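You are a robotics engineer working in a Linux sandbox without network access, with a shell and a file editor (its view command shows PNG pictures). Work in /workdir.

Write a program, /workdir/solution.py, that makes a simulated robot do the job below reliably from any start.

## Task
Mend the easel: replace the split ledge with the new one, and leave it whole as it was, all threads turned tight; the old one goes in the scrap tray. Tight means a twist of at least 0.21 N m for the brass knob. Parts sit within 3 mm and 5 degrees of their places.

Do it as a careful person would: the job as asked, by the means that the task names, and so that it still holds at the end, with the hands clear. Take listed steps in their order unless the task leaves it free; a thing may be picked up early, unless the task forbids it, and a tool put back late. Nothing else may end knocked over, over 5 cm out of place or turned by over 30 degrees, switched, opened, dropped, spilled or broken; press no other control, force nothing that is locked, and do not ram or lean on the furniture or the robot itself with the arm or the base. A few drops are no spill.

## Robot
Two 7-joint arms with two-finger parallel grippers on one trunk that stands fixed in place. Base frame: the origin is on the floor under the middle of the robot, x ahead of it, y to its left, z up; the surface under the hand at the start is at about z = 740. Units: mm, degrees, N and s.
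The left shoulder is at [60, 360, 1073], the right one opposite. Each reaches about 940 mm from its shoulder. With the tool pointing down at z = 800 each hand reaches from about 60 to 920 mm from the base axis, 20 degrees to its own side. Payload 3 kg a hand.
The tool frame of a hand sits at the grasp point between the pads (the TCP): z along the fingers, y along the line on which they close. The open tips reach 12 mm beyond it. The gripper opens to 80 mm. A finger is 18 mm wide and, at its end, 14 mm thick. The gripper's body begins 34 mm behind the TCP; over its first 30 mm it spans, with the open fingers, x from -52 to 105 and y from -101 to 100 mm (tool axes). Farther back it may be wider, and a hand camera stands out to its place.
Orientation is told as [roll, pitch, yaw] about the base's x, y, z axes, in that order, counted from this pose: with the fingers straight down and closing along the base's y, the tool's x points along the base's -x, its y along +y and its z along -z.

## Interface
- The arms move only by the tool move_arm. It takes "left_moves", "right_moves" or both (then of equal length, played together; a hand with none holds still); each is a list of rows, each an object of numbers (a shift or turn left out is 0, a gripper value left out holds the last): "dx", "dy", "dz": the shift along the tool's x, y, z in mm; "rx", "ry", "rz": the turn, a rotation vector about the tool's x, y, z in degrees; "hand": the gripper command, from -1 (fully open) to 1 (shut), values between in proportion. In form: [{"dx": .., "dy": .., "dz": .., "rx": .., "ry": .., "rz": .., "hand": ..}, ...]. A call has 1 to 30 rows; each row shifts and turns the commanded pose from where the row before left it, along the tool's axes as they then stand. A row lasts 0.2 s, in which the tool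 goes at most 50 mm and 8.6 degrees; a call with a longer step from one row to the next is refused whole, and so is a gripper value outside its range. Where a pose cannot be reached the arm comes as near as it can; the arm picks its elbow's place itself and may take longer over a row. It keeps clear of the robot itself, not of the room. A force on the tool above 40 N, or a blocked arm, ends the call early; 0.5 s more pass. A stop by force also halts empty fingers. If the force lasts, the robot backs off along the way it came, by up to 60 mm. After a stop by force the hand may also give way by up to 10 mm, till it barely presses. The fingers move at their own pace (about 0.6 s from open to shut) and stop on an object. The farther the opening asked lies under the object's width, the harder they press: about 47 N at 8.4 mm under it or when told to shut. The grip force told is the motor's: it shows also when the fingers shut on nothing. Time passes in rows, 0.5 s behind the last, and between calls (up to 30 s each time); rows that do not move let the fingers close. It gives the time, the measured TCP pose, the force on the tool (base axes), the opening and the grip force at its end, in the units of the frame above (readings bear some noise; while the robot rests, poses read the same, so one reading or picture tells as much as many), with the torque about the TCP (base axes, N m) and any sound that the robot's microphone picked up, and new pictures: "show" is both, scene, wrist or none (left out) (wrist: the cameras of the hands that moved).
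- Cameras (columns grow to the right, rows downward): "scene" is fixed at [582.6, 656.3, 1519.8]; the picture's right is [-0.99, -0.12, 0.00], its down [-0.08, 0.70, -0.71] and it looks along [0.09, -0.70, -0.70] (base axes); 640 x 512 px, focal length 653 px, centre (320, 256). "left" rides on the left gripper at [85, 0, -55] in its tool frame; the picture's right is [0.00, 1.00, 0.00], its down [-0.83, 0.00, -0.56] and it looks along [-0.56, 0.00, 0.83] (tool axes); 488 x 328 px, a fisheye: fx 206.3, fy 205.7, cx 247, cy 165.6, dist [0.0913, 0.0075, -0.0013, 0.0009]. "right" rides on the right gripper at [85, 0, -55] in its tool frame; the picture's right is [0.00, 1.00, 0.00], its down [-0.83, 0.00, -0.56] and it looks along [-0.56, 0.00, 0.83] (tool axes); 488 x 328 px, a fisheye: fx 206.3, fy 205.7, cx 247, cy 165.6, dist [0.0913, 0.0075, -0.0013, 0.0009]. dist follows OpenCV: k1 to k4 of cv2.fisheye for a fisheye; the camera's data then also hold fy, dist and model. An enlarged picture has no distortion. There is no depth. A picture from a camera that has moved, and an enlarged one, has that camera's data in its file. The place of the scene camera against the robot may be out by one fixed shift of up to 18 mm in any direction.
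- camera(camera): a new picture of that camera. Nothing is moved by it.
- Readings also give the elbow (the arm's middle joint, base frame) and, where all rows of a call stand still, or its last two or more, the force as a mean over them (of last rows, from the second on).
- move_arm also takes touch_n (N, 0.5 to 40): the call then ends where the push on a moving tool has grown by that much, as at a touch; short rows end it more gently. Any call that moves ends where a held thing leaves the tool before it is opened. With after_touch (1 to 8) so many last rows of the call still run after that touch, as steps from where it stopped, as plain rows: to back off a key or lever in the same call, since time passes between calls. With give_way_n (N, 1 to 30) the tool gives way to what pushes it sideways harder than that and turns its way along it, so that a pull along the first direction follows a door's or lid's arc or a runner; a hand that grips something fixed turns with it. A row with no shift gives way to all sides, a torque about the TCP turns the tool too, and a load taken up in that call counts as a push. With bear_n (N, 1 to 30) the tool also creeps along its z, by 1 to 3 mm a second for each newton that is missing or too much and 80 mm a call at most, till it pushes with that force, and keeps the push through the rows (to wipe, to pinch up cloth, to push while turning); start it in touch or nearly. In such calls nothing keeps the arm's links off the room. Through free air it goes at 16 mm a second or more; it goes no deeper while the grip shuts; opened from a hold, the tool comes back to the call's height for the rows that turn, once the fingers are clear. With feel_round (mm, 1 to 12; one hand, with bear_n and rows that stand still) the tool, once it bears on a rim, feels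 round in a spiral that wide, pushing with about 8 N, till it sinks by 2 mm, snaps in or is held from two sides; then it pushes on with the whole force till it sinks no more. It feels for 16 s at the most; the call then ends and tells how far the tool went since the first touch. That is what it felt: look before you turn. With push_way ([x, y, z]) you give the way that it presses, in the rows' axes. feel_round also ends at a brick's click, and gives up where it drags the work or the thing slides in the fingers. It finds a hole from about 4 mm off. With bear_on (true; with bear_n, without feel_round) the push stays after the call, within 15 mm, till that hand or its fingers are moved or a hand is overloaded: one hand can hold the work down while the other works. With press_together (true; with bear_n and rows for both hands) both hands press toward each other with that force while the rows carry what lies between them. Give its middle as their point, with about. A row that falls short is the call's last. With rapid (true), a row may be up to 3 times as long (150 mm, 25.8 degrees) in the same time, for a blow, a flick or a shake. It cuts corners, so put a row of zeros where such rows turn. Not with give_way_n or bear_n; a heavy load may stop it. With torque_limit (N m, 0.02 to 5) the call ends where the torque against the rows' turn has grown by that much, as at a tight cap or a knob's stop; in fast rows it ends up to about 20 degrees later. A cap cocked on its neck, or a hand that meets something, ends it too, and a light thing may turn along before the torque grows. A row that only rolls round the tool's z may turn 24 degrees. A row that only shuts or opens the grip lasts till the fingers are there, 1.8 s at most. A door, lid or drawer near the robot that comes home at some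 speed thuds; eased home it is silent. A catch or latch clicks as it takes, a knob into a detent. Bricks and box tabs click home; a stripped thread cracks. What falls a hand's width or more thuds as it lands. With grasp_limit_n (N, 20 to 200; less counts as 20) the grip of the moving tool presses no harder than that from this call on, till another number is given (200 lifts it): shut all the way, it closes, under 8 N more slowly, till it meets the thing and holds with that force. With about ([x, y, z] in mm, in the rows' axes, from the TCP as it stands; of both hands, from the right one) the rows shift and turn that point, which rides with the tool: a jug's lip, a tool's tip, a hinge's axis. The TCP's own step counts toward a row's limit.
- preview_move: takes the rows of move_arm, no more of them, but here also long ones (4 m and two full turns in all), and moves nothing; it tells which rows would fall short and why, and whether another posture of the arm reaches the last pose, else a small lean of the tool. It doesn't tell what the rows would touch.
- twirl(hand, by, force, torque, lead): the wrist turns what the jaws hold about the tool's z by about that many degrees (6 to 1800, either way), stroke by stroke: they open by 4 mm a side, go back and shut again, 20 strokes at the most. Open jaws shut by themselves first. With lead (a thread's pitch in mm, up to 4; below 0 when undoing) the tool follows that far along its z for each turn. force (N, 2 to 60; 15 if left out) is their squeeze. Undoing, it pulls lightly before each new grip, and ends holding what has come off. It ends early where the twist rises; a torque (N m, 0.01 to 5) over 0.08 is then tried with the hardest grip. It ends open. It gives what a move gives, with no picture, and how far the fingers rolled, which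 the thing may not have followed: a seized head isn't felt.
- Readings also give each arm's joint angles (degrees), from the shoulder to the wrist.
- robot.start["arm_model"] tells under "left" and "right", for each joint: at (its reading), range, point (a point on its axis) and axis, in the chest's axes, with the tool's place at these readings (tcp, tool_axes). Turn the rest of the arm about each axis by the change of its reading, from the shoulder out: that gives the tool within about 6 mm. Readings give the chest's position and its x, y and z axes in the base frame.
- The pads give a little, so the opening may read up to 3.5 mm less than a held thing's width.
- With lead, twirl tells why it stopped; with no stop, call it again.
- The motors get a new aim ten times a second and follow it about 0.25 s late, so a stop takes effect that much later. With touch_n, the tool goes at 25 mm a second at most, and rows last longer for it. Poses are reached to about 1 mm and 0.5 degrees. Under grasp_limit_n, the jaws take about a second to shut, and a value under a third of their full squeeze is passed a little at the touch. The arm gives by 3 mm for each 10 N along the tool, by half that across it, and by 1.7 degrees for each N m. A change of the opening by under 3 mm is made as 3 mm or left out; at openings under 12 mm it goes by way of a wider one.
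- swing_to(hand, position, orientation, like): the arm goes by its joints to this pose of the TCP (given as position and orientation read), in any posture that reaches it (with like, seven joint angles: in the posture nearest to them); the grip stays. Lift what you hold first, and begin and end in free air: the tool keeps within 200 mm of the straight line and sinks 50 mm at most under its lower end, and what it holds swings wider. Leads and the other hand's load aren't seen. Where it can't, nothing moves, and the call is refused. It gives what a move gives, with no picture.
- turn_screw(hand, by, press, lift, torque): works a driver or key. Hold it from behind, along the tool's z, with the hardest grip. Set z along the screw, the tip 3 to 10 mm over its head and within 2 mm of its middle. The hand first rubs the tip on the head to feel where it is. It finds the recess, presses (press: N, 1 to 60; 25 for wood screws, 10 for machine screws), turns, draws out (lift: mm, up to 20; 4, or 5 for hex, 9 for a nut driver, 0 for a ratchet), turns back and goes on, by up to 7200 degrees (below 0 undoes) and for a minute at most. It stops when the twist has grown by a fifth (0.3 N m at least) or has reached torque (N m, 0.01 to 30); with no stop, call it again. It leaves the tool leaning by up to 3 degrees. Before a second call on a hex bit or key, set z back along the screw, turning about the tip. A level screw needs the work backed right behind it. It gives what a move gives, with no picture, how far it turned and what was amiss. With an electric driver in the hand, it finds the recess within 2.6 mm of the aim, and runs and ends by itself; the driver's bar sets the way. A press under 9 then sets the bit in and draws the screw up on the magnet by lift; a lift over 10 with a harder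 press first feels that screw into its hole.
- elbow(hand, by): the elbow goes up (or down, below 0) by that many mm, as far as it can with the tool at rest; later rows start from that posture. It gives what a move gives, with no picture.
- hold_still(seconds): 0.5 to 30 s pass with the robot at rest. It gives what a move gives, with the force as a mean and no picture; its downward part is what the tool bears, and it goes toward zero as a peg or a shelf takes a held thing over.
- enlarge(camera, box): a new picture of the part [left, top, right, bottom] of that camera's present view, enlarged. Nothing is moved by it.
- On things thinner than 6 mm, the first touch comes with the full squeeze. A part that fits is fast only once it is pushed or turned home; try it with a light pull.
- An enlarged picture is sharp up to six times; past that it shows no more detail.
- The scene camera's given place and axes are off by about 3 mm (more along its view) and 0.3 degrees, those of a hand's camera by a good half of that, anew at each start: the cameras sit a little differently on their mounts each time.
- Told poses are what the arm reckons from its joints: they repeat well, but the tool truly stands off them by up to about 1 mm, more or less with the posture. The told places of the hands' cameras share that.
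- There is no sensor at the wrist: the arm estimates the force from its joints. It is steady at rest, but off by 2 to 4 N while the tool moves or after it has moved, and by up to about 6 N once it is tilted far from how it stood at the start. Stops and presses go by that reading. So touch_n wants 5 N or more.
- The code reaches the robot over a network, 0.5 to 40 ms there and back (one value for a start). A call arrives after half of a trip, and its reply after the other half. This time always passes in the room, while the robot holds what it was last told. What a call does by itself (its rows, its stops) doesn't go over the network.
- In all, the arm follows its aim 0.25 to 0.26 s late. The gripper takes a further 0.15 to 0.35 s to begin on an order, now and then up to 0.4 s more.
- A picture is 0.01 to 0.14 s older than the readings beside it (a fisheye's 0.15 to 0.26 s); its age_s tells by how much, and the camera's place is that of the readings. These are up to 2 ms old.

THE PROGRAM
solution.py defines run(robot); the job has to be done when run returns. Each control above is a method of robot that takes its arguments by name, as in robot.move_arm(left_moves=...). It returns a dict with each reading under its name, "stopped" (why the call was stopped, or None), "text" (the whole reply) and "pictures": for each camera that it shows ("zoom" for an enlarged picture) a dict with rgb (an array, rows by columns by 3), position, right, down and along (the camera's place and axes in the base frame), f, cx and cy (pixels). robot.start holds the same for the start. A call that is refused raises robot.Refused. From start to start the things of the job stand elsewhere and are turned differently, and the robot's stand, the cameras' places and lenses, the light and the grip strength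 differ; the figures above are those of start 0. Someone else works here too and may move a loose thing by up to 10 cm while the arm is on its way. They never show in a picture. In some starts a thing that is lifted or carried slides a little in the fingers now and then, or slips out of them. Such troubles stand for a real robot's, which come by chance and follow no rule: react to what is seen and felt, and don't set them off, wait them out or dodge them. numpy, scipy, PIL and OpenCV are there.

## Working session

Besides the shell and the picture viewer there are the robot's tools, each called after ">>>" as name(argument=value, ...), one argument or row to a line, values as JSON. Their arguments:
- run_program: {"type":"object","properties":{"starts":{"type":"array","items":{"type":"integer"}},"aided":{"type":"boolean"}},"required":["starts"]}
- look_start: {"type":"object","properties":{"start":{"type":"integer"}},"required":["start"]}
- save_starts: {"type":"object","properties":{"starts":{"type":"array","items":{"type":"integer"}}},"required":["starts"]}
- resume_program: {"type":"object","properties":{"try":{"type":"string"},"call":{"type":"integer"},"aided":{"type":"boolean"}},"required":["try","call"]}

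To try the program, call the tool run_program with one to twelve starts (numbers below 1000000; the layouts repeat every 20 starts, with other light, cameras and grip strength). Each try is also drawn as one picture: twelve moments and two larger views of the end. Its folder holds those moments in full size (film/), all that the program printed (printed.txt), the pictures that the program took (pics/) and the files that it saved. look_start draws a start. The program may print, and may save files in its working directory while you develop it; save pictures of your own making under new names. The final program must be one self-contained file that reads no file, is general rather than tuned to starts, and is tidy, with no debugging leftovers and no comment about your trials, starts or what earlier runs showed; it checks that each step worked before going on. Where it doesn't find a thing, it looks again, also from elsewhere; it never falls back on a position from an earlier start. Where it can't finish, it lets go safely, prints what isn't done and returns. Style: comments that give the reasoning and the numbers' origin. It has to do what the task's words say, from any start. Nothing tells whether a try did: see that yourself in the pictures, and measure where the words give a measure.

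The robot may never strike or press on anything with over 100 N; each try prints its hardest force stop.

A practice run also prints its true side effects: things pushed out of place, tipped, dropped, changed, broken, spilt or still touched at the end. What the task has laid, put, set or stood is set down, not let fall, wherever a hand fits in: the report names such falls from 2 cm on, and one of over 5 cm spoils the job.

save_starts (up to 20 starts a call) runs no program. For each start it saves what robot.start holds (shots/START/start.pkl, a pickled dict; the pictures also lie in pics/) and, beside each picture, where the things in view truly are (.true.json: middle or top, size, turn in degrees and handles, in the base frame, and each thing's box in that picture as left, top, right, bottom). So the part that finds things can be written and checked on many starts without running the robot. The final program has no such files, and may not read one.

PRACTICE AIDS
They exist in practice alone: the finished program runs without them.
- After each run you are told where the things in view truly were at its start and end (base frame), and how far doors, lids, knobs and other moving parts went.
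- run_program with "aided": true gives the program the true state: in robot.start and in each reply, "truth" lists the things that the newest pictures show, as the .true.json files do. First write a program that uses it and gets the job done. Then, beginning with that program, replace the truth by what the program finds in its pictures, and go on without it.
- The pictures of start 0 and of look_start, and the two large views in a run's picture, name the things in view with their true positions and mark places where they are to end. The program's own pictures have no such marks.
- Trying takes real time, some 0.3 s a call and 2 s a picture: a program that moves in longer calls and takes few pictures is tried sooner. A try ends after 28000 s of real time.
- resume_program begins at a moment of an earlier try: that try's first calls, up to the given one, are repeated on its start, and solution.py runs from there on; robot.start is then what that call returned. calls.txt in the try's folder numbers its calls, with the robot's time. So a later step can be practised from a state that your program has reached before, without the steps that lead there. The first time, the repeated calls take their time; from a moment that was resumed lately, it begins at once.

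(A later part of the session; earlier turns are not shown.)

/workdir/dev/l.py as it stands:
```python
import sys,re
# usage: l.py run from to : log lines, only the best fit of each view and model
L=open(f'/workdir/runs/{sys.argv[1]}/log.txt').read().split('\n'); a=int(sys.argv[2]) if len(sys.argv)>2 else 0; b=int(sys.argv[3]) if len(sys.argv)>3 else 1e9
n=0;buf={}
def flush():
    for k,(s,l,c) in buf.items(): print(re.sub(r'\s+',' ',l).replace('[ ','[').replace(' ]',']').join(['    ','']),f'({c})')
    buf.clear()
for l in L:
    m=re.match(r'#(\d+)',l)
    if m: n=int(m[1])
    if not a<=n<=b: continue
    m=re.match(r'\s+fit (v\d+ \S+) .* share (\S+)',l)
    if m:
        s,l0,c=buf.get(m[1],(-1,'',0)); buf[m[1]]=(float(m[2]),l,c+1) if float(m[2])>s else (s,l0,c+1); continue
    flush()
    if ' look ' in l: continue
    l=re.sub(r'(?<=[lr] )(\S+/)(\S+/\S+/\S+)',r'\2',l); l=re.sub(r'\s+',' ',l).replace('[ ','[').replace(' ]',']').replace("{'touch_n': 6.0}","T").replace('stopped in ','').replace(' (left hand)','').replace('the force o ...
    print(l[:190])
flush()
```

```bash
cd /workdir && q(){ echo "--- $1"; python3 dev/l.py 029_start$1 $2 $3 | grep -v '^#' | grep -v '^==' | sed 's/ moved.*//; s/^ *//' | tr '\n' ';' | sed 's/;ends v[0-9]* [A-Z]*/ e/g; s/fit //g' | tr ';' '\n' | cut -c1-110; }; q 8 427 470; q 6 292 310; q 3 255 300; q 10 225 240; q 1 133 150
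```

```text
--- 8
v427 CANVAS [573.67 31.52 965.28] [0.24 -0.1 -0.3] share 0.94 e 0.98 e 0.98
in hand [0.03 -0.11 -0.01] [0. 0.24 -0.]
DROP canvas station
!! put_on Setback('the canvas slipped out of the fingers')
v433 EASEL [674.31 37.78 749.5] [0. 0. -0.5] share 0.60
v433 CANVAS [652.26 39.5 799.5] [0. 0. -0.82] share 0.53
v435 EASEL [675.05 39.78 749.5] [0. 0. -0.52] share 0.62
v435 CANVAS [655.97 41.33 799.5] [0. 0. -0.47] share 0.32
off 2.984195811879303
v437 EASEL [674.17 38.52 749.5] [0. 0. -0.33] share 0.64
v439 EASEL [674.35 37.97 749.5] [0. 0. -0.49] share 0.61
v439 CANVAS [652.45 39.68 799.5] [0. 0. -0.71] share 0.54
v441 EASEL [674.48 39.44 749.5] [0. 0. -0.47] share 0.60
v441 CANVAS [655.42 40.97 799.5] [0. 0. -0.57] share 0.31
off 2.854212367805357
v443 EASEL [674.23 38.99 749.5] [0. 0. -0.34] share 0.64
v448 CANVAS [656.24 27.7 795.68] [0. 0. -0.51] share 0.47
!! put_on Setback('the canvas was no longer where it had been seen')
v451 EASEL [674.76 38.4 749.5] [0. 0. -0.52] share 0.67
v451 CANVAS [652.9 40.49 799.5] [0. 0. -0.4] share 0.49
v453 EASEL [674.9 39.12 749.5] [0. 0. -0.49] share 0.62
v453 CANVAS [655.77 40.66 799.5] [0. 0. -0.59] share 0.32
off 3.0375677006648925
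v455 EASEL [673.78 38.78 749.5] [0. 0. -0.32] share 0.65
v460 CANVAS [656.37 44.48 796.95] [0. 0. -0.21] share 0.54 e 0.33
!! put_on Setback('the canvas was no longer where it had been seen')
v463 EASEL [674.51 38.46 749.5] [0. 0. -0.43] share 0.65
v463 CANVAS [654.07 40.23 799.5] [0. 0. -2.2] share 0.32
v465 EASEL [674.34 39.23 749.5] [0. 0. -0.45] share 0.62
v465 CANVAS [655.29 40.84 799.5] [0. 0. -0.57] share 0.32
off inf
!! put_on Setback("the canvas didn't show in its place")
v467 EASEL [674.58 38.35 749.5] [0. 0. -0.5] share 0.59
v467 CANVAS [652.51 40.38 799.5] [0. 0. -0.82] share 0.54
v469 EASEL [674.66 39.3 749.5] [0. 0. -0.4] share 0.62
v469 CANVAS [655.61 40.99 799.5] [0. 0. -0.57] share 0.32
off 3.1753824998705187
--- 6
DROP canvas off22
!! park Setback('the canvas slipped out of the fingers')
!! take_off Setback('the canvas slipped out of the fingers')
v298 CANVAS [520.47 8.67 751.29] [0.28 -1.26 0.63] share 0.68
v300 CANVAS [524.36 8.75 757.21] [-0.32 -1.34 0.68] share 0.84 e 0.49
v306 EASEL [571.25 -15.98 747.67] [0. 0. 0.97] share 0.53
v308 EASEL [571.69 -16.49 748.81] [0.02 -0.09 0.94] share 0.57
v310 EASEL [571.34 -14.56 747.31] [0.31 0.11 0.76] share 0.68
--- 3
DROP crown bar off22
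!! park Setback('the crown bar slipped out of the fingers')
!! take_off Setback('the crown bar slipped out of the fingers')
v261 CROWN [406.24 88.76 748.82] [0.96 13.19 0.04] share 0.54
v263 CROWN [398.13 91.84 748.81] [-0.22 12.59 -0.04] share 0.37
v265 CROWN [398.8 91.99 749.11] [0.03 8.84 0.04] share 0.36
v267 CROWN [403.35 96.43 748.7] [0. 0. -0.02] share 0.59
v269 CROWN [399.6 222.93 748.89] [0.6 0.81 0.27] share 0.43
v271 CROWN [482.96 263.36 751.28] [0.05 -6.83 0.11] share 0.33
v273 CROWN [407.63 109.53 748.7] [0. 0. 0.64] share 0.31
v275 CROWN [401.11 129.5 751.5] [-2.36 0.04 0.12] share 0.51 e 0.53
v278 EASEL [668.57 36.06 748.7] [0. 0. 0.08] share 0.36
v283 HOLDER [669.05 35.22 888.79] [0. 0. -0.04] share 0.75 e 0.96
DROP canvas holder off22
!! park Setback('the canvas holder slipped out of the fingers')
!! take_off Setback('the canvas holder slipped out of the fingers')
v293 HOLDER [504.87 384.77 750.8] [-0.01 9.5 0.15] share 0.54
v295 HOLDER [504.49 385.04 750.81] [-5.4 9.32 0.54] share 0.59 e 0.56
v298 EASEL [667.93 34.95 748.7] [0. 0. -0.31] share 0.16
v300 EASEL [668.71 35.99 748.7] [0. 0. -0.1] share 0.23
--- 10
DROP right knob off22
!! park Setback('the right knob slipped out of the fingers')
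!! take_off Setback('the right knob slipped out of the fingers')
v231 KNOB [386.15 393.71 749.4] [0. 0. -0.6] share 0.24
v233 KNOB [387.68 400.34 749.15] [0. 0. 5.4] share 0.17
v235 KNOB [387.94 400.93 749.24] [0. 0. 5.4] share 0.17
v237 KNOB [579.32 366.49 749.23] [0. 0. -0.6] share 0.27
v239 KNOB [579.42 365.3 744.88] [0. 0. 7.4] share 0.34
--- 1
DROP left knob off22
!! park Setback('the left knob slipped out of the fingers')
!! take_off Setback('the left knob slipped out of the fingers')
v139 KNOB [770.51 442.28 749.2] [0. 0. -1.] share 0.24
v141 KNOB [766.96 450.97 748.95] [0. 0. -9.] share 0.21
v143 KNOB [767.71 449.42 749.08] [0. 0. 5.] share 0.21
v145 KNOB [806.06 505.6 749.2] [0. 0. -1.] share 0.27
v147 KNOB [817.93 504.23 751.38] [0. 0. 5.] share 0.23
v149 KNOB [787.31 498.89 749.37] [0. 0. 5.] share 0.23
```

```bash
cd /workdir && cat > dev/st.py <<'EOF'
import sys,re,glob,numpy as np,collections
D=collections.defaultdict(list)
for f in sorted(sum([glob.glob(f'/workdir/runs/{p}_start*/log.txt') for p in sys.argv[1:]],[])):
    ctx={};B={};E={}
    for l in open(f):
        m=re.match(r'#(\d+) look \S+ \[.*\] (\S+)',l)
        if m:
            w=m[2]; ctx[m[1]]=next((k for k in('overview','see_between_fingers','see_load','check_seat','calibrate','line_up','see_easel','find') if k in w),'?')
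        m=re.match(r'\s+fit v(\d+) (\S+) .* share (\S+)',l)
        if m: B[m[1],m[2]]=max(B.get((m[1],m[2]),0),float(m[3]))
        m=re.match(r'\s+ends v(\d+) (\S+) (\S+)',l)
        if m: E[m[1],m[2]]=float(m[3])
    for (n,p),s in B.items(): D[p,ctx.get(n,'-')].append((s,E.get((n,p),np.nan)))
for k,v in sorted(D.items()):
    v=np.array(v); e=v[~np.isnan(v[:,1]),1]
    print(*k,len(v),np.sort(v[:,0])[:4],np.percentile(v[:,0],[10,50]).round(2),'ends',np.sort(e)[:3])
EOF
python3 dev/st.py 024 027; python3 dev/l.py 029_start24 0 900 | grep -B7 -A3 '^!! screw_on' | cut -c1-150; python3 dev/l.py 029_start2 232 238 | cut -c1-150
```

```text
CANVAS check_seat 19 [0.45 0.46 0.72 0.72] [0.67 0.77] ends []
CANVAS line_up 19 [0.94 0.95 0.97 0.97] [0.97 0.98] ends [0.76 0.76 0.91]
CANVAS see_between_fingers 39 [0.9  0.92 0.92 0.92] [0.92 0.95] ends [0.54 0.55 0.55]
CANVAS see_load 39 [0.81 0.86 0.89 0.89] [0.9  0.95] ends [0.6  0.62 0.63]
CROWN check_seat 19 [0.67 0.7  0.74 0.75] [0.73 0.81] ends []
CROWN find 3 [0.48 0.57 0.9 ] [0.5  0.57] ends [0.13 0.79]
CROWN line_up 25 [0.01 0.16 0.85 0.87] [0.86 0.94] ends [0.64 0.66 0.71]
CROWN overview 4 [0.54 0.76 0.8  0.81] [0.61 0.78] ends []
CROWN see_between_fingers 42 [0.04 0.71 0.79 0.79] [0.85 0.93] ends [0.54 0.67 0.68]
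CROWN see_load 40 [0.67 0.72 0.72 0.74] [0.75 0.86] ends [0.61 0.62 0.72]
EASEL - 20 [0.29 0.34 0.34 0.37] [0.34 0.44] ends []
EASEL calibrate 160 [0.56 0.57 0.57 0.57] [0.62 0.7 ] ends []
EASEL check_seat 76 [0.41 0.43 0.45 0.45] [0.46 0.57] ends []
EASEL line_up 117 [0.36 0.37 0.39 0.4 ] [0.45 0.59] ends []
EASEL see_easel 124 [0.42 0.44 0.46 0.48] [0.55 0.69] ends []
HOLDER check_seat 19 [0.51 0.58 0.71 0.77] [0.68 0.83] ends []
HOLDER line_up 19 [0.87 0.89 0.9  0.9 ] [0.9  0.94] ends [0.74 0.77 0.79]
HOLDER see_between_fingers 39 [0.82 0.86 0.87 0.88] [0.9  0.95] ends [0.77 0.78 0.79]
HOLDER see_load 39 [0.7  0.72 0.75 0.77] [0.78 0.86] ends [0.74 0.78 0.8 ]
KNOB line_up 38 [0.94 0.95 0.95 0.96] [0.96 0.99] ends [0.93 0.95 0.95]
KNOB see_between_fingers 1103 [0.73 0.73 0.74 0.75] [0.85 0.91] ends [0.61 0.64 0.66]
KNOB see_load 80 [0.69 0.72 0.72 0.75] [0.79 0.88] ends [0.61 0.68 0.69]
LEAFLET - 20 [0.5  0.56 0.57 0.59] [0.57 0.68] ends []
LEDGE check_seat 19 [0.66 0.7  0.71 0.73] [0.71 0.77] ends []
LEDGE find 41 [0.36 0.42 0.64 0.65] [0.66 0.8 ] ends [0.1  0.44 0.45]
LEDGE line_up 24 [0.64 0.65 0.69 0.75] [0.71 0.79] ends [0.6  0.65 0.66]
LEDGE overview 21 [0.47 0.55 0.55 0.56] [0.55 0.65] ends []
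LEDGE see_between_fingers 44 [0.53 0.58 0.58 0.59] [0.63 0.73] ends [0.48 0.5  0.6 ]
LEDGE see_load 55 [0.52 0.56 0.57 0.57] [0.57 0.69] ends [0.61 0.67 0.67]
RODS line_up 117 [0.33 0.34 0.38 0.39] [0.45 0.63] ends []
TRAY_RIM overview 31 [0.55 0.59 0.6  0.62] [0.62 0.78] ends []
#484 928s l feel_to/_move/move T [726.7 40.4 960.5] [0. 0. -90.3] F[-0.7 0. -2.2] Tz 0.07 w27.0 g36.2 q7 -58 STOP row 6: touch; the commanded pose now
#485 929s l start_thread/_move/move [727.9 40.9 965.3] [-0.1 0. -90.7] F[0.2 0.3 -2.4] Tz -0.16 w27.0 g36.1 q7 -59 
#486 931s l feel_to/_move/move T [726.9 40.9 960.4] [-0.1 0. -90.8] F[0.2 -1.4 -0.5] Tz 0.05 w27.0 g36.1 q7 -58 STOP row 8: touch; the commanded pose 
#487 932s l feel_to/_move/move T [726.9 40.9 960.4] [-0.1 0. -90.3] F[0.3 -0.4 -0.2] Tz 0.08 w27.0 g35.7 q7 -58 STOP row 5: touch; the commanded pose 
#488 933s l start_thread/_move/move [727.2 39.9 964.9] [0.4 0.3 -90.3] F[-0.2 1.8 -3.4] Tz -0.19 w27.0 g35.7 q7 -58 
#489 936s l feel_to/_move/move T [727.5 38.7 960.3] [-0.1 0. -90.8] F[-0.2 0. -2.] Tz 0.09 w27.0 g35.6 q7 -58 STOP row 8: touch; the commanded pose no
#490 937s l feel_to/_move/move T [727.4 38.6 960.3] [-0.1 0. -90.3] F[-0.1 -0.4 -1.6] Tz -0.01 w27.0 g35.7 q7 -58 STOP row 6: touch; the commanded pos
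!! screw_on Setback('the left knob missed its stud')
#491 938s l rise/_move/move [727.5 38.8 981.] [-0.1 0. -90.3] F[1.8 1.3 -2.1] Tz 0.04 w27.0 g36.2 q7 -58 
== screw_on left knob
#492 939s l travel/_move/move [727.8 42.3 983.7] [-0.1 0. -90.7] F[2.2 0.9 -2.2] Tz -0.03 w27.0 g36.2 q7 -59 
--
#654 1175s r feel_to/_move/move T [762.3 -237.6 776.1] [0.1 -0.1 90.] F[1.2 0.6 1.2] Tz -0.11 w45.0 g0.0 q7 -75 el[358.9 -334. 1201.1] 
#655 1177s r feel_to/_move/move T [762.7 -236. 768.7] [0.5 0.1 90.5] F[0.2 0.4 1.2] Tz -0.1 w45.0 g0.0 q7 -75 el[362. -333.1 1194.9] 
     fit v656 KNOB [762.48 -237.06 749.66] [-0. 0.2 0.1] share 0.89 moved [0.04 -0.12 0.21] (3)
 ends v656 KNOB 0.81
#657 1178s r reach_round/_move/move T [762. -237.7 768.6] [-0.2 0.3 90.5] F[1.6 0.7 0.6] Tz 0.05 w45.0 g0.1 q7 -75 el[361.1 -332.9 1196.9] 
#658 1179s r pick/clasp/set_fingers [761.9 -237.7 768.8] [-0.2 0.3 90.5] F[1. 0.7 1.1] Tz -0.09 w27.0 g36.1 q7 -75 el[361.1 -332.9 1196.9] 
#659 1181s r rise/_move/move [762. -237.6 817.7] [-0.2 0.3 90.5] F[0.1 0.4 -0.6] Tz -0.02 w0.0 g26.3 q7 -75 el[348. -335.9 1224.9] STOP row 4 (right h
!! screw_on Setback('the right knob slipped out of the fingers')
#660 1182s r back_off/set_fingers [761.9 -237.6 817.7] [-0.2 0.3 90.5] F[1.1 0.3 -0.2] Tz -0.06 w18.0 g0.1 q7 -75 el[348. -335.9 1224.9] 
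== screw_on right knob
#661 1184s r travel/_move/move [762.5 -236.8 964.3] [-0.1 -0.1 90.] F[0.4 1.9 0.2] Tz 0.01 w18.0 g0.1 q7 -76 el[309.1 -340.1 1283.] 
#232 408s l travel/_move/move [503.1 416.2 984.4] [0. 0.2 -89.9] F[-0.6 -1.8 0.3] Tz 0.12 w26.9 g34.2 q7 -94 
#233 409s l travel/_move/move [502.4 414.9 844.7] [-0.1 0.1 -90.4] F[-1.2 -1. 1.] Tz 0.03 w0.0 g0.0 q7 -102 STOP row 6: the held thing left the tool; 
!! park Setback('the right knob slipped out of the fingers')
!! take_off Setback('the right knob slipped out of the fingers')
== take_off right knob
#234 412s l travel/_move/move [502.8 365.3 1049.8] [0. 0.2 -89.8] F[-0.4 -0.8 -1.1] Tz 0.2 w0.0 g25.4 q7 -87 
     fit v235 KNOB [502.71 414.92 749.5] [0. 0. -0.9] share 1.00 moved [0.34 -0.47 0.] (10)
#236 415s l travel/_move/move [503.2 415.2 842.7] [-0.2 0.1 -90.9] F[-0.9 0.3 0.1] Tz 0.26 w0.0 g24.9 q7 -102 
     fit v237 KNOB [502.87 413.93 748.96] [0. 0. -0.9] share 0.99 moved [0.03 1.42 2.46] (3)
 ends v237 KNOB 1.00
== take_off crown bar
#238 417s l travel/_move/move [502. 415.2 976.2] [-0.2 0.1 -90.9] F[-0.3 -0.6 -0.8] Tz 0.05 w0.0 g24.9 q7 -95 
```

```bash
cd /workdir && ls && ls dev src && wc -l src/*.py && cat src/10_geometry.py src/20_parts.py
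```

```text
__pycache__
dev
pics
runs
shots
solution.py
src
src_021
src_026
src_027
start0
dev:
b1.py
b10.py
b11.py
b2.py
b3.py
b4.py
b5.py
b6.py
b7.py
b7r.py
b8.py
b9.py
build.sh
e1.py
e10.py
e11.py
e2.py
e3.py
e4.py
e5.py
e6.py
e7.py
e8.py
e9.py
ed.py
f.py
fk.py
l.py
lib0.py
m.png
m.py
oA.txt
oB.txt
only_survey.py
scenes0.png
scenes12.png
scenes18.png
scenes6.png
shelf.py
shelf2.py
shelf3.py
shelf4.py
st.py
t1.py
t10.py
t11.py
t12.py
t2.py
t3.py
t4.py
t5.py
t6.py
t7.py
t8.py
t9.py
tail.py
tri.py
v.py
vA.txt
vB.txt
x_drop.py
x_el2.py
x_elbow.py
x_meas.py
x_off.py
x_over.py
x_shelf.py
x_tight.py

src:
10_geometry.py
20_parts.py
30_vision.py
40_arm.py
50_job.py
  170 src/10_geometry.py
   57 src/20_parts.py
  243 src/30_vision.py
  194 src/40_arm.py
  769 src/50_job.py
 1433 total
from contextlib import suppress
from functools import lru_cache

import cv2
import numpy as np
from scipy.spatial.transform import Rotation

# ---------------------------------------------------------------------------
# Poses are 4x4 matrices in mm; angles are in degrees.
# ---------------------------------------------------------------------------


def pose(at=(0, 0, 0), yaw=0.0, turn=None):
    T = np.eye(4)
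    T[:3, :3] = Rotation.from_rotvec([0, 0, yaw] if turn is None else turn, degrees=True).as_matrix()
    T[:3, 3] = at
    return T


def inv(T):
    out = np.eye(4)
    out[:3, :3] = T[:3, :3].T
    out[:3, 3] = -T[:3, :3].T @ T[:3, 3]
    return out


def apply(T, points):
    return np.asarray(points, float) @ T[:3, :3].T + T[:3, 3]


def turn_of(T):
    return Rotation.from_matrix(T[:3, :3]).as_rotvec(degrees=True)


def yaw_of(T):
    """Heading of a part, from its long (y) axis."""
    return np.degrees(np.arctan2(-T[0, 1], T[1, 1]))


def tilt_of(T):
    return np.degrees(np.arccos(np.clip(T[2, 2], -1, 1)))


def wrap(angle):
    return (angle + 180) % 360 - 180


def shifted(T, by):
    return pose(by) @ T


def norm(v):
    return np.linalg.norm(v, axis=-1)


class Shape:
    """A solid of boxes (x0, x1, y0, y1, z0, z1) and upright posts (x, y, r, z0, z1).

    Holes are given like posts and only add their rims to the outline.
    """

    def __init__(self, boxes=(), posts=(), holes=(), spacing=2.0):
        self.boxes = np.array(boxes, float).reshape(-1, 3, 2)
        self.posts = np.array(posts, float).reshape(-1, 5)
        self.spacing = spacing
        points, tangents = [], []
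        for box in self.boxes:
            for axis in range(3):
                a, b = [k for k in range(3) if k != axis]
                for i in range(2):
                    for j in range(2):
                        run = self._spread(*box[axis])
                        P = np.zeros((len(run), 3))
                        P[:, axis], P[:, a], P[:, b] = run, box[a, i], box[b, j]
                        # A crease has solid in one or three of the four quarters round it.
                        solid = sum(self.contains(P + 0.05 * (s * np.eye(3)[a] + t * np.eye(3)[b]))
                                    for s in (-1, 1) for t in (-1, 1))
                        P = P[solid % 2 == 1]
                        points.append(P)
                        tangents.append(np.tile(np.eye(3)[axis], (len(P), 1)))
        for x, y, r, z0, z1 in [*self.posts, *holes]:
            angle = self._spread(0, 2 * np.pi * r, 0.75) / r
            c, s = np.cos(angle), np.sin(angle)
            for z in (z0, z1):
                points.append(np.c_[x + r * c, y + r * s, 0 * c + z])
                tangents.append(np.c_[-s, c, 0 * c])
        self.points, self.tangents = np.vstack(points), np.vstack(tangents)
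        self.low, self.high = self.points.min(0), self.points.max(0)
        self.middle = (self.low + self.high) / 2
        self.blocks = [*self.boxes, *(np.array([(x - r, x + r), (y - r, y + r), (z0, z1)])
                                      for x, y, r, z0, z1 in self.posts)]

    def _spread(self, start, end, density=1.0):
        n = max(1, int((end - start) / (self.spacing * density)))
        return start + (np.arange(n) + 0.5) * (end - start) / n

    def contains(self, P):
        inside = np.zeros(len(P), bool)
        for box in self.boxes:
            inside |= ((P > box[:, 0]) & (P < box[:, 1])).all(1)
        for x, y, r, z0, z1 in self.posts:
            inside |= (norm(P[:, :2] - (x, y)) < r) & (P[:, 2] > z0) & (P[:, 2] < z1)
        return inside.astype(int)

    def distance(self, P):
        """Least distance from any of the points to the solid (0 inside)."""
        gaps = [norm(np.maximum(np.maximum(box[:, 0] - P, P - box[:, 1]), 0)).min() for box in self.boxes]
        for x, y, r, z0, z1 in self.posts:
            radial = np.maximum(norm(P[:, :2] - (x, y)) - r, 0)
            gaps.append(np.hypot(radial, np.maximum(np.maximum(z0 - P[:, 2], P[:, 2] - z1), 0)).min())
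        return min(gaps)

    def hides(self, P, eye, margin):
        """Which of the points the solid, grown by the margin, hides from the eye."""
        ray = eye - P
        ray = np.where(np.abs(ray) < 1e-9, 1e-9, ray)
        hidden = np.zeros(len(P), bool)
        for box in self.boxes:
            t0, t1 = (box[:, 0] - margin - P) / ray, (box[:, 1] + margin - P) / ray
            hidden |= np.maximum(np.minimum(t0, t1).max(1), 0) < np.minimum(np.maximum(t0, t1).min(1), 1)
        for x, y, r, z0, z1 in self.posts:
            offset = P[:, :2] - (x, y)
            a = (ray[:, :2] ** 2).sum(1)
            b = (offset * ray[:, :2]).sum(1)
            square = b * b - a * ((offset ** 2).sum(1) - (r + margin) ** 2)
            root = np.sqrt(np.maximum(square, 0))
            t0, t1 = (z0 - margin - P[:, 2]) / ray[:, 2], (z1 + margin - P[:, 2]) / ray[:, 2]
            enter = np.maximum(np.maximum((-b - root) / a, np.minimum(t0, t1)), 0)
            leave = np.minimum(np.minimum((-b + root) / a, np.maximum(t0, t1)), 1)
            hidden |= (square > 0) & (enter < leave)
        return hidden

    def outline(self, eye):
        """The edge points, with their directions, that an eye at this place sees."""
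        points, tangents = [self.points], [self.tangents]
        for x, y, r, z0, z1 in self.posts:
            away = eye[:2] - (x, y)
            spread = np.arccos(min(r / max(norm(away), 1e-6), 1.0))
            z = self._spread(z0, z1, 0.75)
            for angle in np.arctan2(away[1], away[0]) + np.array([-spread, spread]):
                points.append(np.c_[0 * z + x + r * np.cos(angle), 0 * z + y + r * np.sin(angle), z])
                tangents.append(np.tile([0.0, 0.0, 1.0], (len(z), 1)))
        points, tangents = np.vstack(points), np.vstack(tangents)
        seen = ~self.hides(points, eye, -0.05)
        return points[seen], tangents[seen]


def gap(bodies, others):
    """Least distance between two lists of (shape, pose), looked at up to 60 mm."""
    least = 60.0
    for a, A in bodies:
        for b, B in others:
            between = inv(B) @ A
            if norm(apply(between, a.middle) - b.middle) < (norm(a.high - a.low) + norm(b.high - b.low)) / 2 + least:
                least = min(least, b.distance(apply(between, a.points)), a.distance(apply(inv(between), b.points)))
    return least


def rise_to_clear(points, others, margin):
    """How far the points have to rise to pass over the (shape, pose) list by the margin."""
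    rise = -np.inf
    for shape, T in others:
        local, up = apply(inv(T), points), np.where(np.abs(T[2, :3]) < 1e-9, 1e-9, T[2, :3])
        for block in shape.blocks:
            t0, t1 = (block[:, 0] - margin - local) / up, (block[:, 1] + margin - local) / up
            enter, leave = np.minimum(t0, t1).max(1), np.maximum(t0, t1).min(1)
            rise = max(rise, leave[enter < leave].max(initial=-np.inf))
    return rise


# ---------------------------------------------------------------------------
# The parts, measured in enlarged pictures. Each has its origin on its
# underside, midway between the rods if it has holes for them; x points to the
# easel's back and y along it.
# ---------------------------------------------------------------------------
ROD_Y = 55.0
STUD_TOP = 193.0
KNOB_Z = 184.0  # a knob that is screwed home; its thread takes 6 mm higher
BOARD_Z = 749.0  # the 9 mm work board on a table at about 740; felt more exactly later


def both(make):
    return [make(side) for side in (-1, 1)]


def span(side, near, far):
    return sorted((side * near, side * far))


# The foot's edges are rounded, so its outline lies a little inside its 110 x 170 x 16.
FOOT = Shape(boxes=[(-59.7, 49.7, -84.7, 84.7, 0.5, 15.7)] + both(lambda s: (-32, 10, *span(s, 44, 66), 15.7, 36)),
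             spacing=3.0)
# The rods are what parts are aimed at, so their outline is set closely, to weigh more in a fit.
RODS = Shape(posts=both(lambda s: (0, s * ROD_Y, 6, 36, 170.5)) + both(lambda s: (0, s * ROD_Y, 3, 172, 192.2)),
             spacing=0.8)
LEDGE = Shape(boxes=[(-35, 13, -80, 80, 0, 14), (-35, -30, -80, 80, 14, 22), (-9.5, -5, -40, 40, 14, 22)]
              + both(lambda s: (-30, -12.2, *span(s, 62.2, 80), 14, 22)),
              holes=both(lambda s: (0, s * ROD_Y, 6.9, 0, 14)))
CANVAS = Shape(boxes=[(-8, 8, -60, 60, 0, 90)])
HOLDER = Shape(boxes=[(-35, 13, -72, 72, 0, 14), (-35, -30, -45, 45, -7, 0)],
               holes=both(lambda s: (0, s * ROD_Y, 6.9, 0, 14)))
CROWN = Shape(boxes=[(-12, 12, -72, 72, 0, 12)], holes=both(lambda s: (0, s * ROD_Y, 3.75, 0, 12)))
KNOB = Shape(posts=[(0, 0, 8, 0, 12), (0, 0, 13.8, 12, 22)], spacing=1.2)
TRAY = Shape(boxes=[(-60, 60, -115, 115, 0, 3)] + both(lambda s: (*span(s, 57, 60), -115, 115, 3, 28))
             + both(lambda s: (-57, 57, *span(s, 112, 115), 3, 28)), spacing=4.0)
LEAFLET = Shape(boxes=[(0, 1, -210, 210, 0, 297)], spacing=8.0)  # A3; it leans back by 30 degrees
LITTER = Shape(boxes=[(0, 1200, -800, 800, 0, 28)], spacing=500.0)  # as high as the tray and any lying part


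@lru_cache
def hand_shape(opening):
    """The gripper in its tool frame: from the data sheet, and from pictures for the fingers."""
    half = opening / 2
    return Shape(boxes=[(-20, 20, -101, 100, -50, -34), (-32, 32, -101, 100, -100, -50),  # body
                        (-52, -30, -21, 21, -92, -45), (30, 70, -8, 8, -105, -60),  # back box, camera arm
                        (66, 105, -16, 16, -75, -36)]  # camera
                 + both(lambda s: (-9, 9, *span(s, half, half + 15), -10, 12))
                 + both(lambda s: (-11, 11, *span(s, half + 4, half + 28), -34, -10)),
                 posts=[(0, 0, 44, -260, -112)], spacing=6.0)


@lru_cache
def finger_shape(opening):
    """What of the gripper can hide things from its own camera."""
    return Shape(boxes=np.delete(hand_shape(opening).boxes, [3, 4], axis=0), spacing=50.0)
```

```bash
cd /workdir && cat src/30_vision.py
```

```text
# ---------------------------------------------------------------------------
# Vision: a shape is found by laying its outline over the edges in pictures.
# ---------------------------------------------------------------------------


class View:
    """One picture with its camera, and the shapes that may stand in its way."""

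    def __init__(self, picture, blockers=(), correction=np.eye(4)):
        self.frame = np.eye(4)
        axes = np.column_stack([picture[k] for k in ("right", "down", "along")])
        self.frame[:3, :3] = Rotation.from_matrix(axes).as_matrix()
        self.frame[:3, 3] = picture["position"]
        self.frame = correction @ self.frame
        self.focal = np.array([picture["f"], picture.get("fy", picture["f"])])
        self.centre = np.array([picture["cx"], picture["cy"]])
        self.dist = picture["dist"] if picture.get("model") == "fisheye" else None
        self.rgb = np.asarray(picture["rgb"])
        self.size = np.array(self.rgb.shape[1::-1])
        self.blockers = list(blockers)
        self._edges = {}

    @property
    def eye(self):
        return self.frame[:3, 3]

    def project(self, points):
        """Pixel places, with pixel i reaching from i to i + 1."""
        local = (np.asarray(points, float) - self.eye) @ self.frame[:3, :3]
        if self.dist is None:
            return self.centre + self.focal * local[..., :2] / np.maximum(local[..., 2:], 1e-3)
        radius = np.maximum(norm(local[..., :2]), 1e-9)
        angle = np.minimum(np.arctan2(radius, local[..., 2]), 1.7)
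        bent = angle * (1 + sum(k * angle ** (2 * i + 2) for i, k in enumerate(self.dist)))
        return self.centre + self.focal * local[..., :2] * (bent / radius)[..., None]

    def scale(self, point):
        """Pixels to the mm at that point."""
        return self.focal[0] / norm(np.asarray(point) - self.eye)

    def shows(self, uv, border=3):
        return ((uv > border) & (uv < self.size - border)).all(-1)

    def free(self, points):
        seen = self.shows(self.project(points))
        for shape, T, margin in self.blockers:
            back = inv(T)
            seen &= ~shape.hides(apply(back, points), apply(back, self.eye), margin)
        return seen

    @staticmethod
    def sample(image, uv):
        flat = (uv.reshape(-1, 2) - 0.5).astype(np.float32)
        count = len(flat)
        flat = np.pad(flat, ((0, -count % 1024), (0, 0))).reshape(-1, 1024, 2)
        values = cv2.remap(image, flat, None, cv2.INTER_LINEAR, borderMode=cv2.BORDER_CONSTANT)
        return values.reshape(flat.size // 2, -1)[:count].reshape(*uv.shape[:-1], -1)

    def tints(self, points):
        """Colour without brightness, as log red/green and log green/blue; not a number at hidden points."""
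        r, g, b = np.log(self.sample(cv2.blur(self.rgb, (3, 3)), self.project(points)) + 20.0).T
        return np.where(self.free(points)[:, None], np.c_[r - g, g - b], np.nan)

    def edges(self, blur):
        """The colour gradient's tensor (xx, xy, yy), in units of the picture's grain."""
        blur = round(max(blur, 1.0) * 2) / 2
        if blur not in self._edges:
            # Logarithms make an edge as strong in the shade as in the light. Differences of
            # colour count double: they tell materials apart, and shadows hardly have any.
            r, g, b = cv2.split(np.log(cv2.GaussianBlur(self.rgb.astype(np.float32), (0, 0), blur) + 20))
            channels = cv2.merge([(r + g + b) / 3, 1.4 * (r - g), 1.4 * (g - b)])
            dx = cv2.Sobel(channels, cv2.CV_32F, 1, 0)
            dy = cv2.Sobel(channels, cv2.CV_32F, 0, 1)
            tensor = cv2.merge([(dx * dx).sum(2), (dx * dy).sum(2), (dy * dy).sum(2)])
            self._edges[blur] = tensor / max(np.median(tensor[..., 0] + tensor[..., 2]), 1e-6)
        return self._edges[blur]

    def across(self, uv, normal, blur):
        """Strength of the edge at uv across the normal, and that of a line crossing it."""
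        xx, xy, yy = np.moveaxis(self.sample(self.edges(blur), uv), -1, 0)
        nx, ny = normal[..., 0], normal[..., 1]
        square = np.maximum(xx * nx * nx + 2 * xy * nx * ny + yy * ny * ny, 0)
        return np.sqrt(square), np.sqrt(np.maximum(xx + yy - square, 0))

    def normals(self, points, tangents):
        uv = self.project(points)
        along = self.project(points + 0.3 * tangents) - uv
        along /= np.maximum(norm(along), 1e-9)[..., None]
        return uv, along[..., ::-1] * (-1, 1)

    def outline(self, model, T, blocked=True):
        """Visible edge points of the model (shapes with their poses in it), in the base frame."""
        placed = [(shape, T @ offset) for shape, offset in model]
        points, tangents = [], []
        for shape, at in placed:
            P, D = shape.outline(apply(inv(at), self.eye))
            P, D = apply(at, P), D @ at[:3, :3].T
            # An edge that runs almost toward the camera has no direction in the picture.
            sight = P - self.eye
            seen = np.abs((sight * D).sum(1)) < 0.97 * norm(sight)
            if blocked:
                seen &= self.free(P)
            for other, there in placed:
                if there is not at:
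                    seen &= ~other.hides(apply(inv(there), P), apply(inv(there), self.eye), -0.05)
            points.append(P[seen])
            tangents.append(D[seen])
        return np.vstack(points), np.vstack(tangents)


def alone(shape):
    return [(shape, np.eye(4))]


def edge_marks(view, points, tangents, reach):
    """For each outline point, where the likeliest edge within reach (mm) crosses its normal."""
    uv, normal = view.normals(points, tangents)
    pixels = np.maximum(reach * view.focal[0] / norm(points - view.eye), 2.0)
    steps = np.linspace(-1, 1, 21)
    line = uv[:, None] + (pixels[:, None] * steps)[..., None] * normal[:, None]
    strength, crossing = view.across(line, normal[:, None], min(np.median(pixels) / 5, 2.0))
    peak = (strength[:, 1:-1] >= strength[:, :-2]) & (strength[:, 1:-1] > strength[:, 2:])
    clean = np.maximum(strength - 2 * crossing, 0)[:, 1:-1] * peak
    best = np.argmax(np.sqrt(clean) * np.exp(-steps[1:-1] ** 2), axis=1)
    row = np.arange(len(points))
    before, top, after = (strength[row, best + k] for k in range(3))
    fraction = np.clip(0.5 * (before - after) / np.minimum(before - 2 * top + after, -1e-6), -0.5, 0.5)
    offset = pixels * (steps[best + 1] + fraction * (steps[1] - steps[0]))
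    weight = np.clip((clean[row, best] - 1.5) / 5, 0, 1)
    return uv + offset[:, None] * normal, normal, weight


def residuals(model, T, views, reach):
    """The visible outline points, each with the way across its edge, its distance from it (mm) and its weight."""
    found = [(np.zeros((0, 3)), np.zeros((0, 3)), np.zeros(0), np.zeros(0))]
    for view in views:
        points, tangents = view.outline(model, T)
        if len(points):
            marks, normal, weight = edge_marks(view, points, tangents, reach)
            uv = view.project(points)
            scale = view.focal[0] / norm(points - view.eye)
            slope = np.column_stack([((view.project(points + 0.1 * axis) - uv) * normal).sum(1) / 0.1
                                     for axis in np.eye(3)]) / scale[:, None]
            found.append((points, slope, ((marks - uv) * normal).sum(1) / scale, weight))
    return [np.concatenate(column) for column in zip(*found)]


def on_edge(error, weight, reach):
    return (weight > 0.05) & (np.abs(error) < 0.6 * reach)


def refine(model, T, views, freedom, reaches=(3.0, 2.0, 1.3, 0.9, 0.9)):
    """Least-squares fit of the model's pose to the edges near its outline.

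    freedom: 6 x n, the allowed motions (shift, turn) about the model's origin, in base axes.
    Returns the pose and the share of the outline that lies on an edge.
    """
    share = 0.0
    for reach in reaches:
        points, slope, error, weight = residuals(model, T, views, reach)
        if len(points) < 12:
            return T, 0.0
        A = np.hstack([slope, np.radians(np.cross(points - T[:3, 3], slope))]) @ freedom
        step = np.zeros(A.shape[1])
        for width in reach * np.array([1.0, 0.6, 0.4, 0.3, 0.3]):
            w = weight / (1 + ((error - A @ step) / width) ** 2) ** 2
            step = np.linalg.solve(A.T @ (A * w[:, None]) + 0.3 * np.eye(len(step)), A.T @ (w * error))
        motion = freedom @ step
        T = pose(T[:3, 3] + motion[:3], turn=motion[3:]) @ shifted(T, -T[:3, 3])
        share = np.mean(on_edge(error - A @ step, weight, reach))
    return T, share


def end_share(model, T, view, reach=0.9):
    """That share among the edges which fix the model along its length; the plain share, if few of them show."""
    _, slope, error, weight = residuals(model, T, [view], reach)
    hits = on_edge(error, weight, reach)
    ends = np.abs(slope @ T[:3, 1]) > np.abs(slope @ T[:3, 0])
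    return (hits[ends].sum() + 12 * hits.mean()) / (ends.sum() + 12)


FREE = np.eye(6)
UPRIGHT = FREE[:, [0, 1, 2, 5]]
SLIDING = FREE[:, [0, 1, 5]]
SHIFTING = FREE[:, [0, 1, 2]]


def search(model, start, views, reach, turns, cell=2.0, keep=5):
    """The best few poses of the model within reach (mm) of the start, at any of the turns.

    Each picture is mapped onto level planes at the heights of the model's level edges. Sliding
    the model over the table then only slides its edges in those maps, which is quick to try.
    """
    bins = 16
    corners = np.vstack([apply(start @ offset, shape.points) for shape, offset in model])
    slide = int(np.ceil(reach / cell))
    half = slide + int(norm(corners[:, :2] - start[:2, 3]).max() / cell) + 2
    ticks = cell * np.arange(-half, half + 1)
    grid = np.stack(np.meshgrid(start[0, 3] + ticks, start[1, 3] + ticks, [0.0], indexing="ij"), -1)[:, :, 0]
    maps = {}

    def edge_map(view, level):
        if (view, level) not in maps:
            plane = grid + (0, 0, level * cell)
            uv = view.project(plane)
            du, dv = view.project(plane + (1, 0, 0)) - uv, view.project(plane + (0, 1, 0)) - uv
            xx, xy, yy = np.moveaxis(view.sample(view.edges(0.4 * cell * view.scale(start[:3, 3])), uv), -1, 0)
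            layers = []
            for angle in np.arange(bins) * np.pi / bins:
                tx, ty = np.moveaxis((np.cos(angle) * du + np.sin(angle) * dv).astype(np.float32), -1, 0)
                along = np.maximum((xx * tx * tx + 2 * xy * tx * ty + yy * ty * ty) / (tx * tx + ty * ty + 1e-9), 0)
                clean = np.sqrt(np.maximum(xx + yy - along, 0)) - 3 * np.sqrt(along)
                layers.append(cv2.GaussianBlur(np.sqrt(np.clip((clean - 1.5) / 10, 0, 1)), (0, 0), 0.7))
            # Clutter has edges every way; only what stands out from that counts.
            free = view.free(plane.reshape(-1, 3)).reshape(plane.shape[:2])
            maps[view, level] = (np.array(layers) - np.mean(layers, axis=0)) * free
        return maps[view, level]

    poses = [pose(start[:3, 3], turn) @ shifted(start, -start[:3, 3]) for turn in turns]
    scores = np.zeros((len(poses), 2 * slide + 1, 2 * slide + 1), np.float32)
    for score, T in zip(scores, poses):
        sums, counts = np.zeros((2, *score.shape), np.float32), np.zeros((2, 1, 1))
        for view in views:
            points, tangents = view.outline(model, T, blocked=False)
            level = np.flatnonzero(np.abs(tangents[:, 2]) < 0.5)
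            for k in level[::max(1, len(level) // 200)]:
                i, j = np.round((points[k, :2] - start[:2, 3]) / cell).astype(int) + half - slide
                way = round(np.arctan2(tangents[k, 1], tangents[k, 0]) * bins / np.pi) % bins
                end = int(abs(tangents[k] @ T[:3, 0]) > 0.7)
                sums[end] += edge_map(view, round(points[k, 2] / cell))[way, i:i + len(score), j:j + len(score)]
                counts[end] += 1
        # Any straight edge suits a bar's sides, so the worse of sides and ends counts most.
        mean = sums.sum(0) / max(counts.sum(), 1)
        score += mean + 2 * ((sums + 4 * mean) / (counts + 4)).min(0)
    found = []
    for _ in range(keep):
        k, i, j = np.unravel_index(np.argmax(scores), scores.shape)
        found.append(shifted(poses[k], (cell * (i - slide), cell * (j - slide), 0)))
        near = np.abs(wrap(np.array(turns) - turns[k])) < 12
        scores[near, max(i - 2, 0):i + 3, max(j - 2, 0):j + 3] = -np.inf
    return found
```

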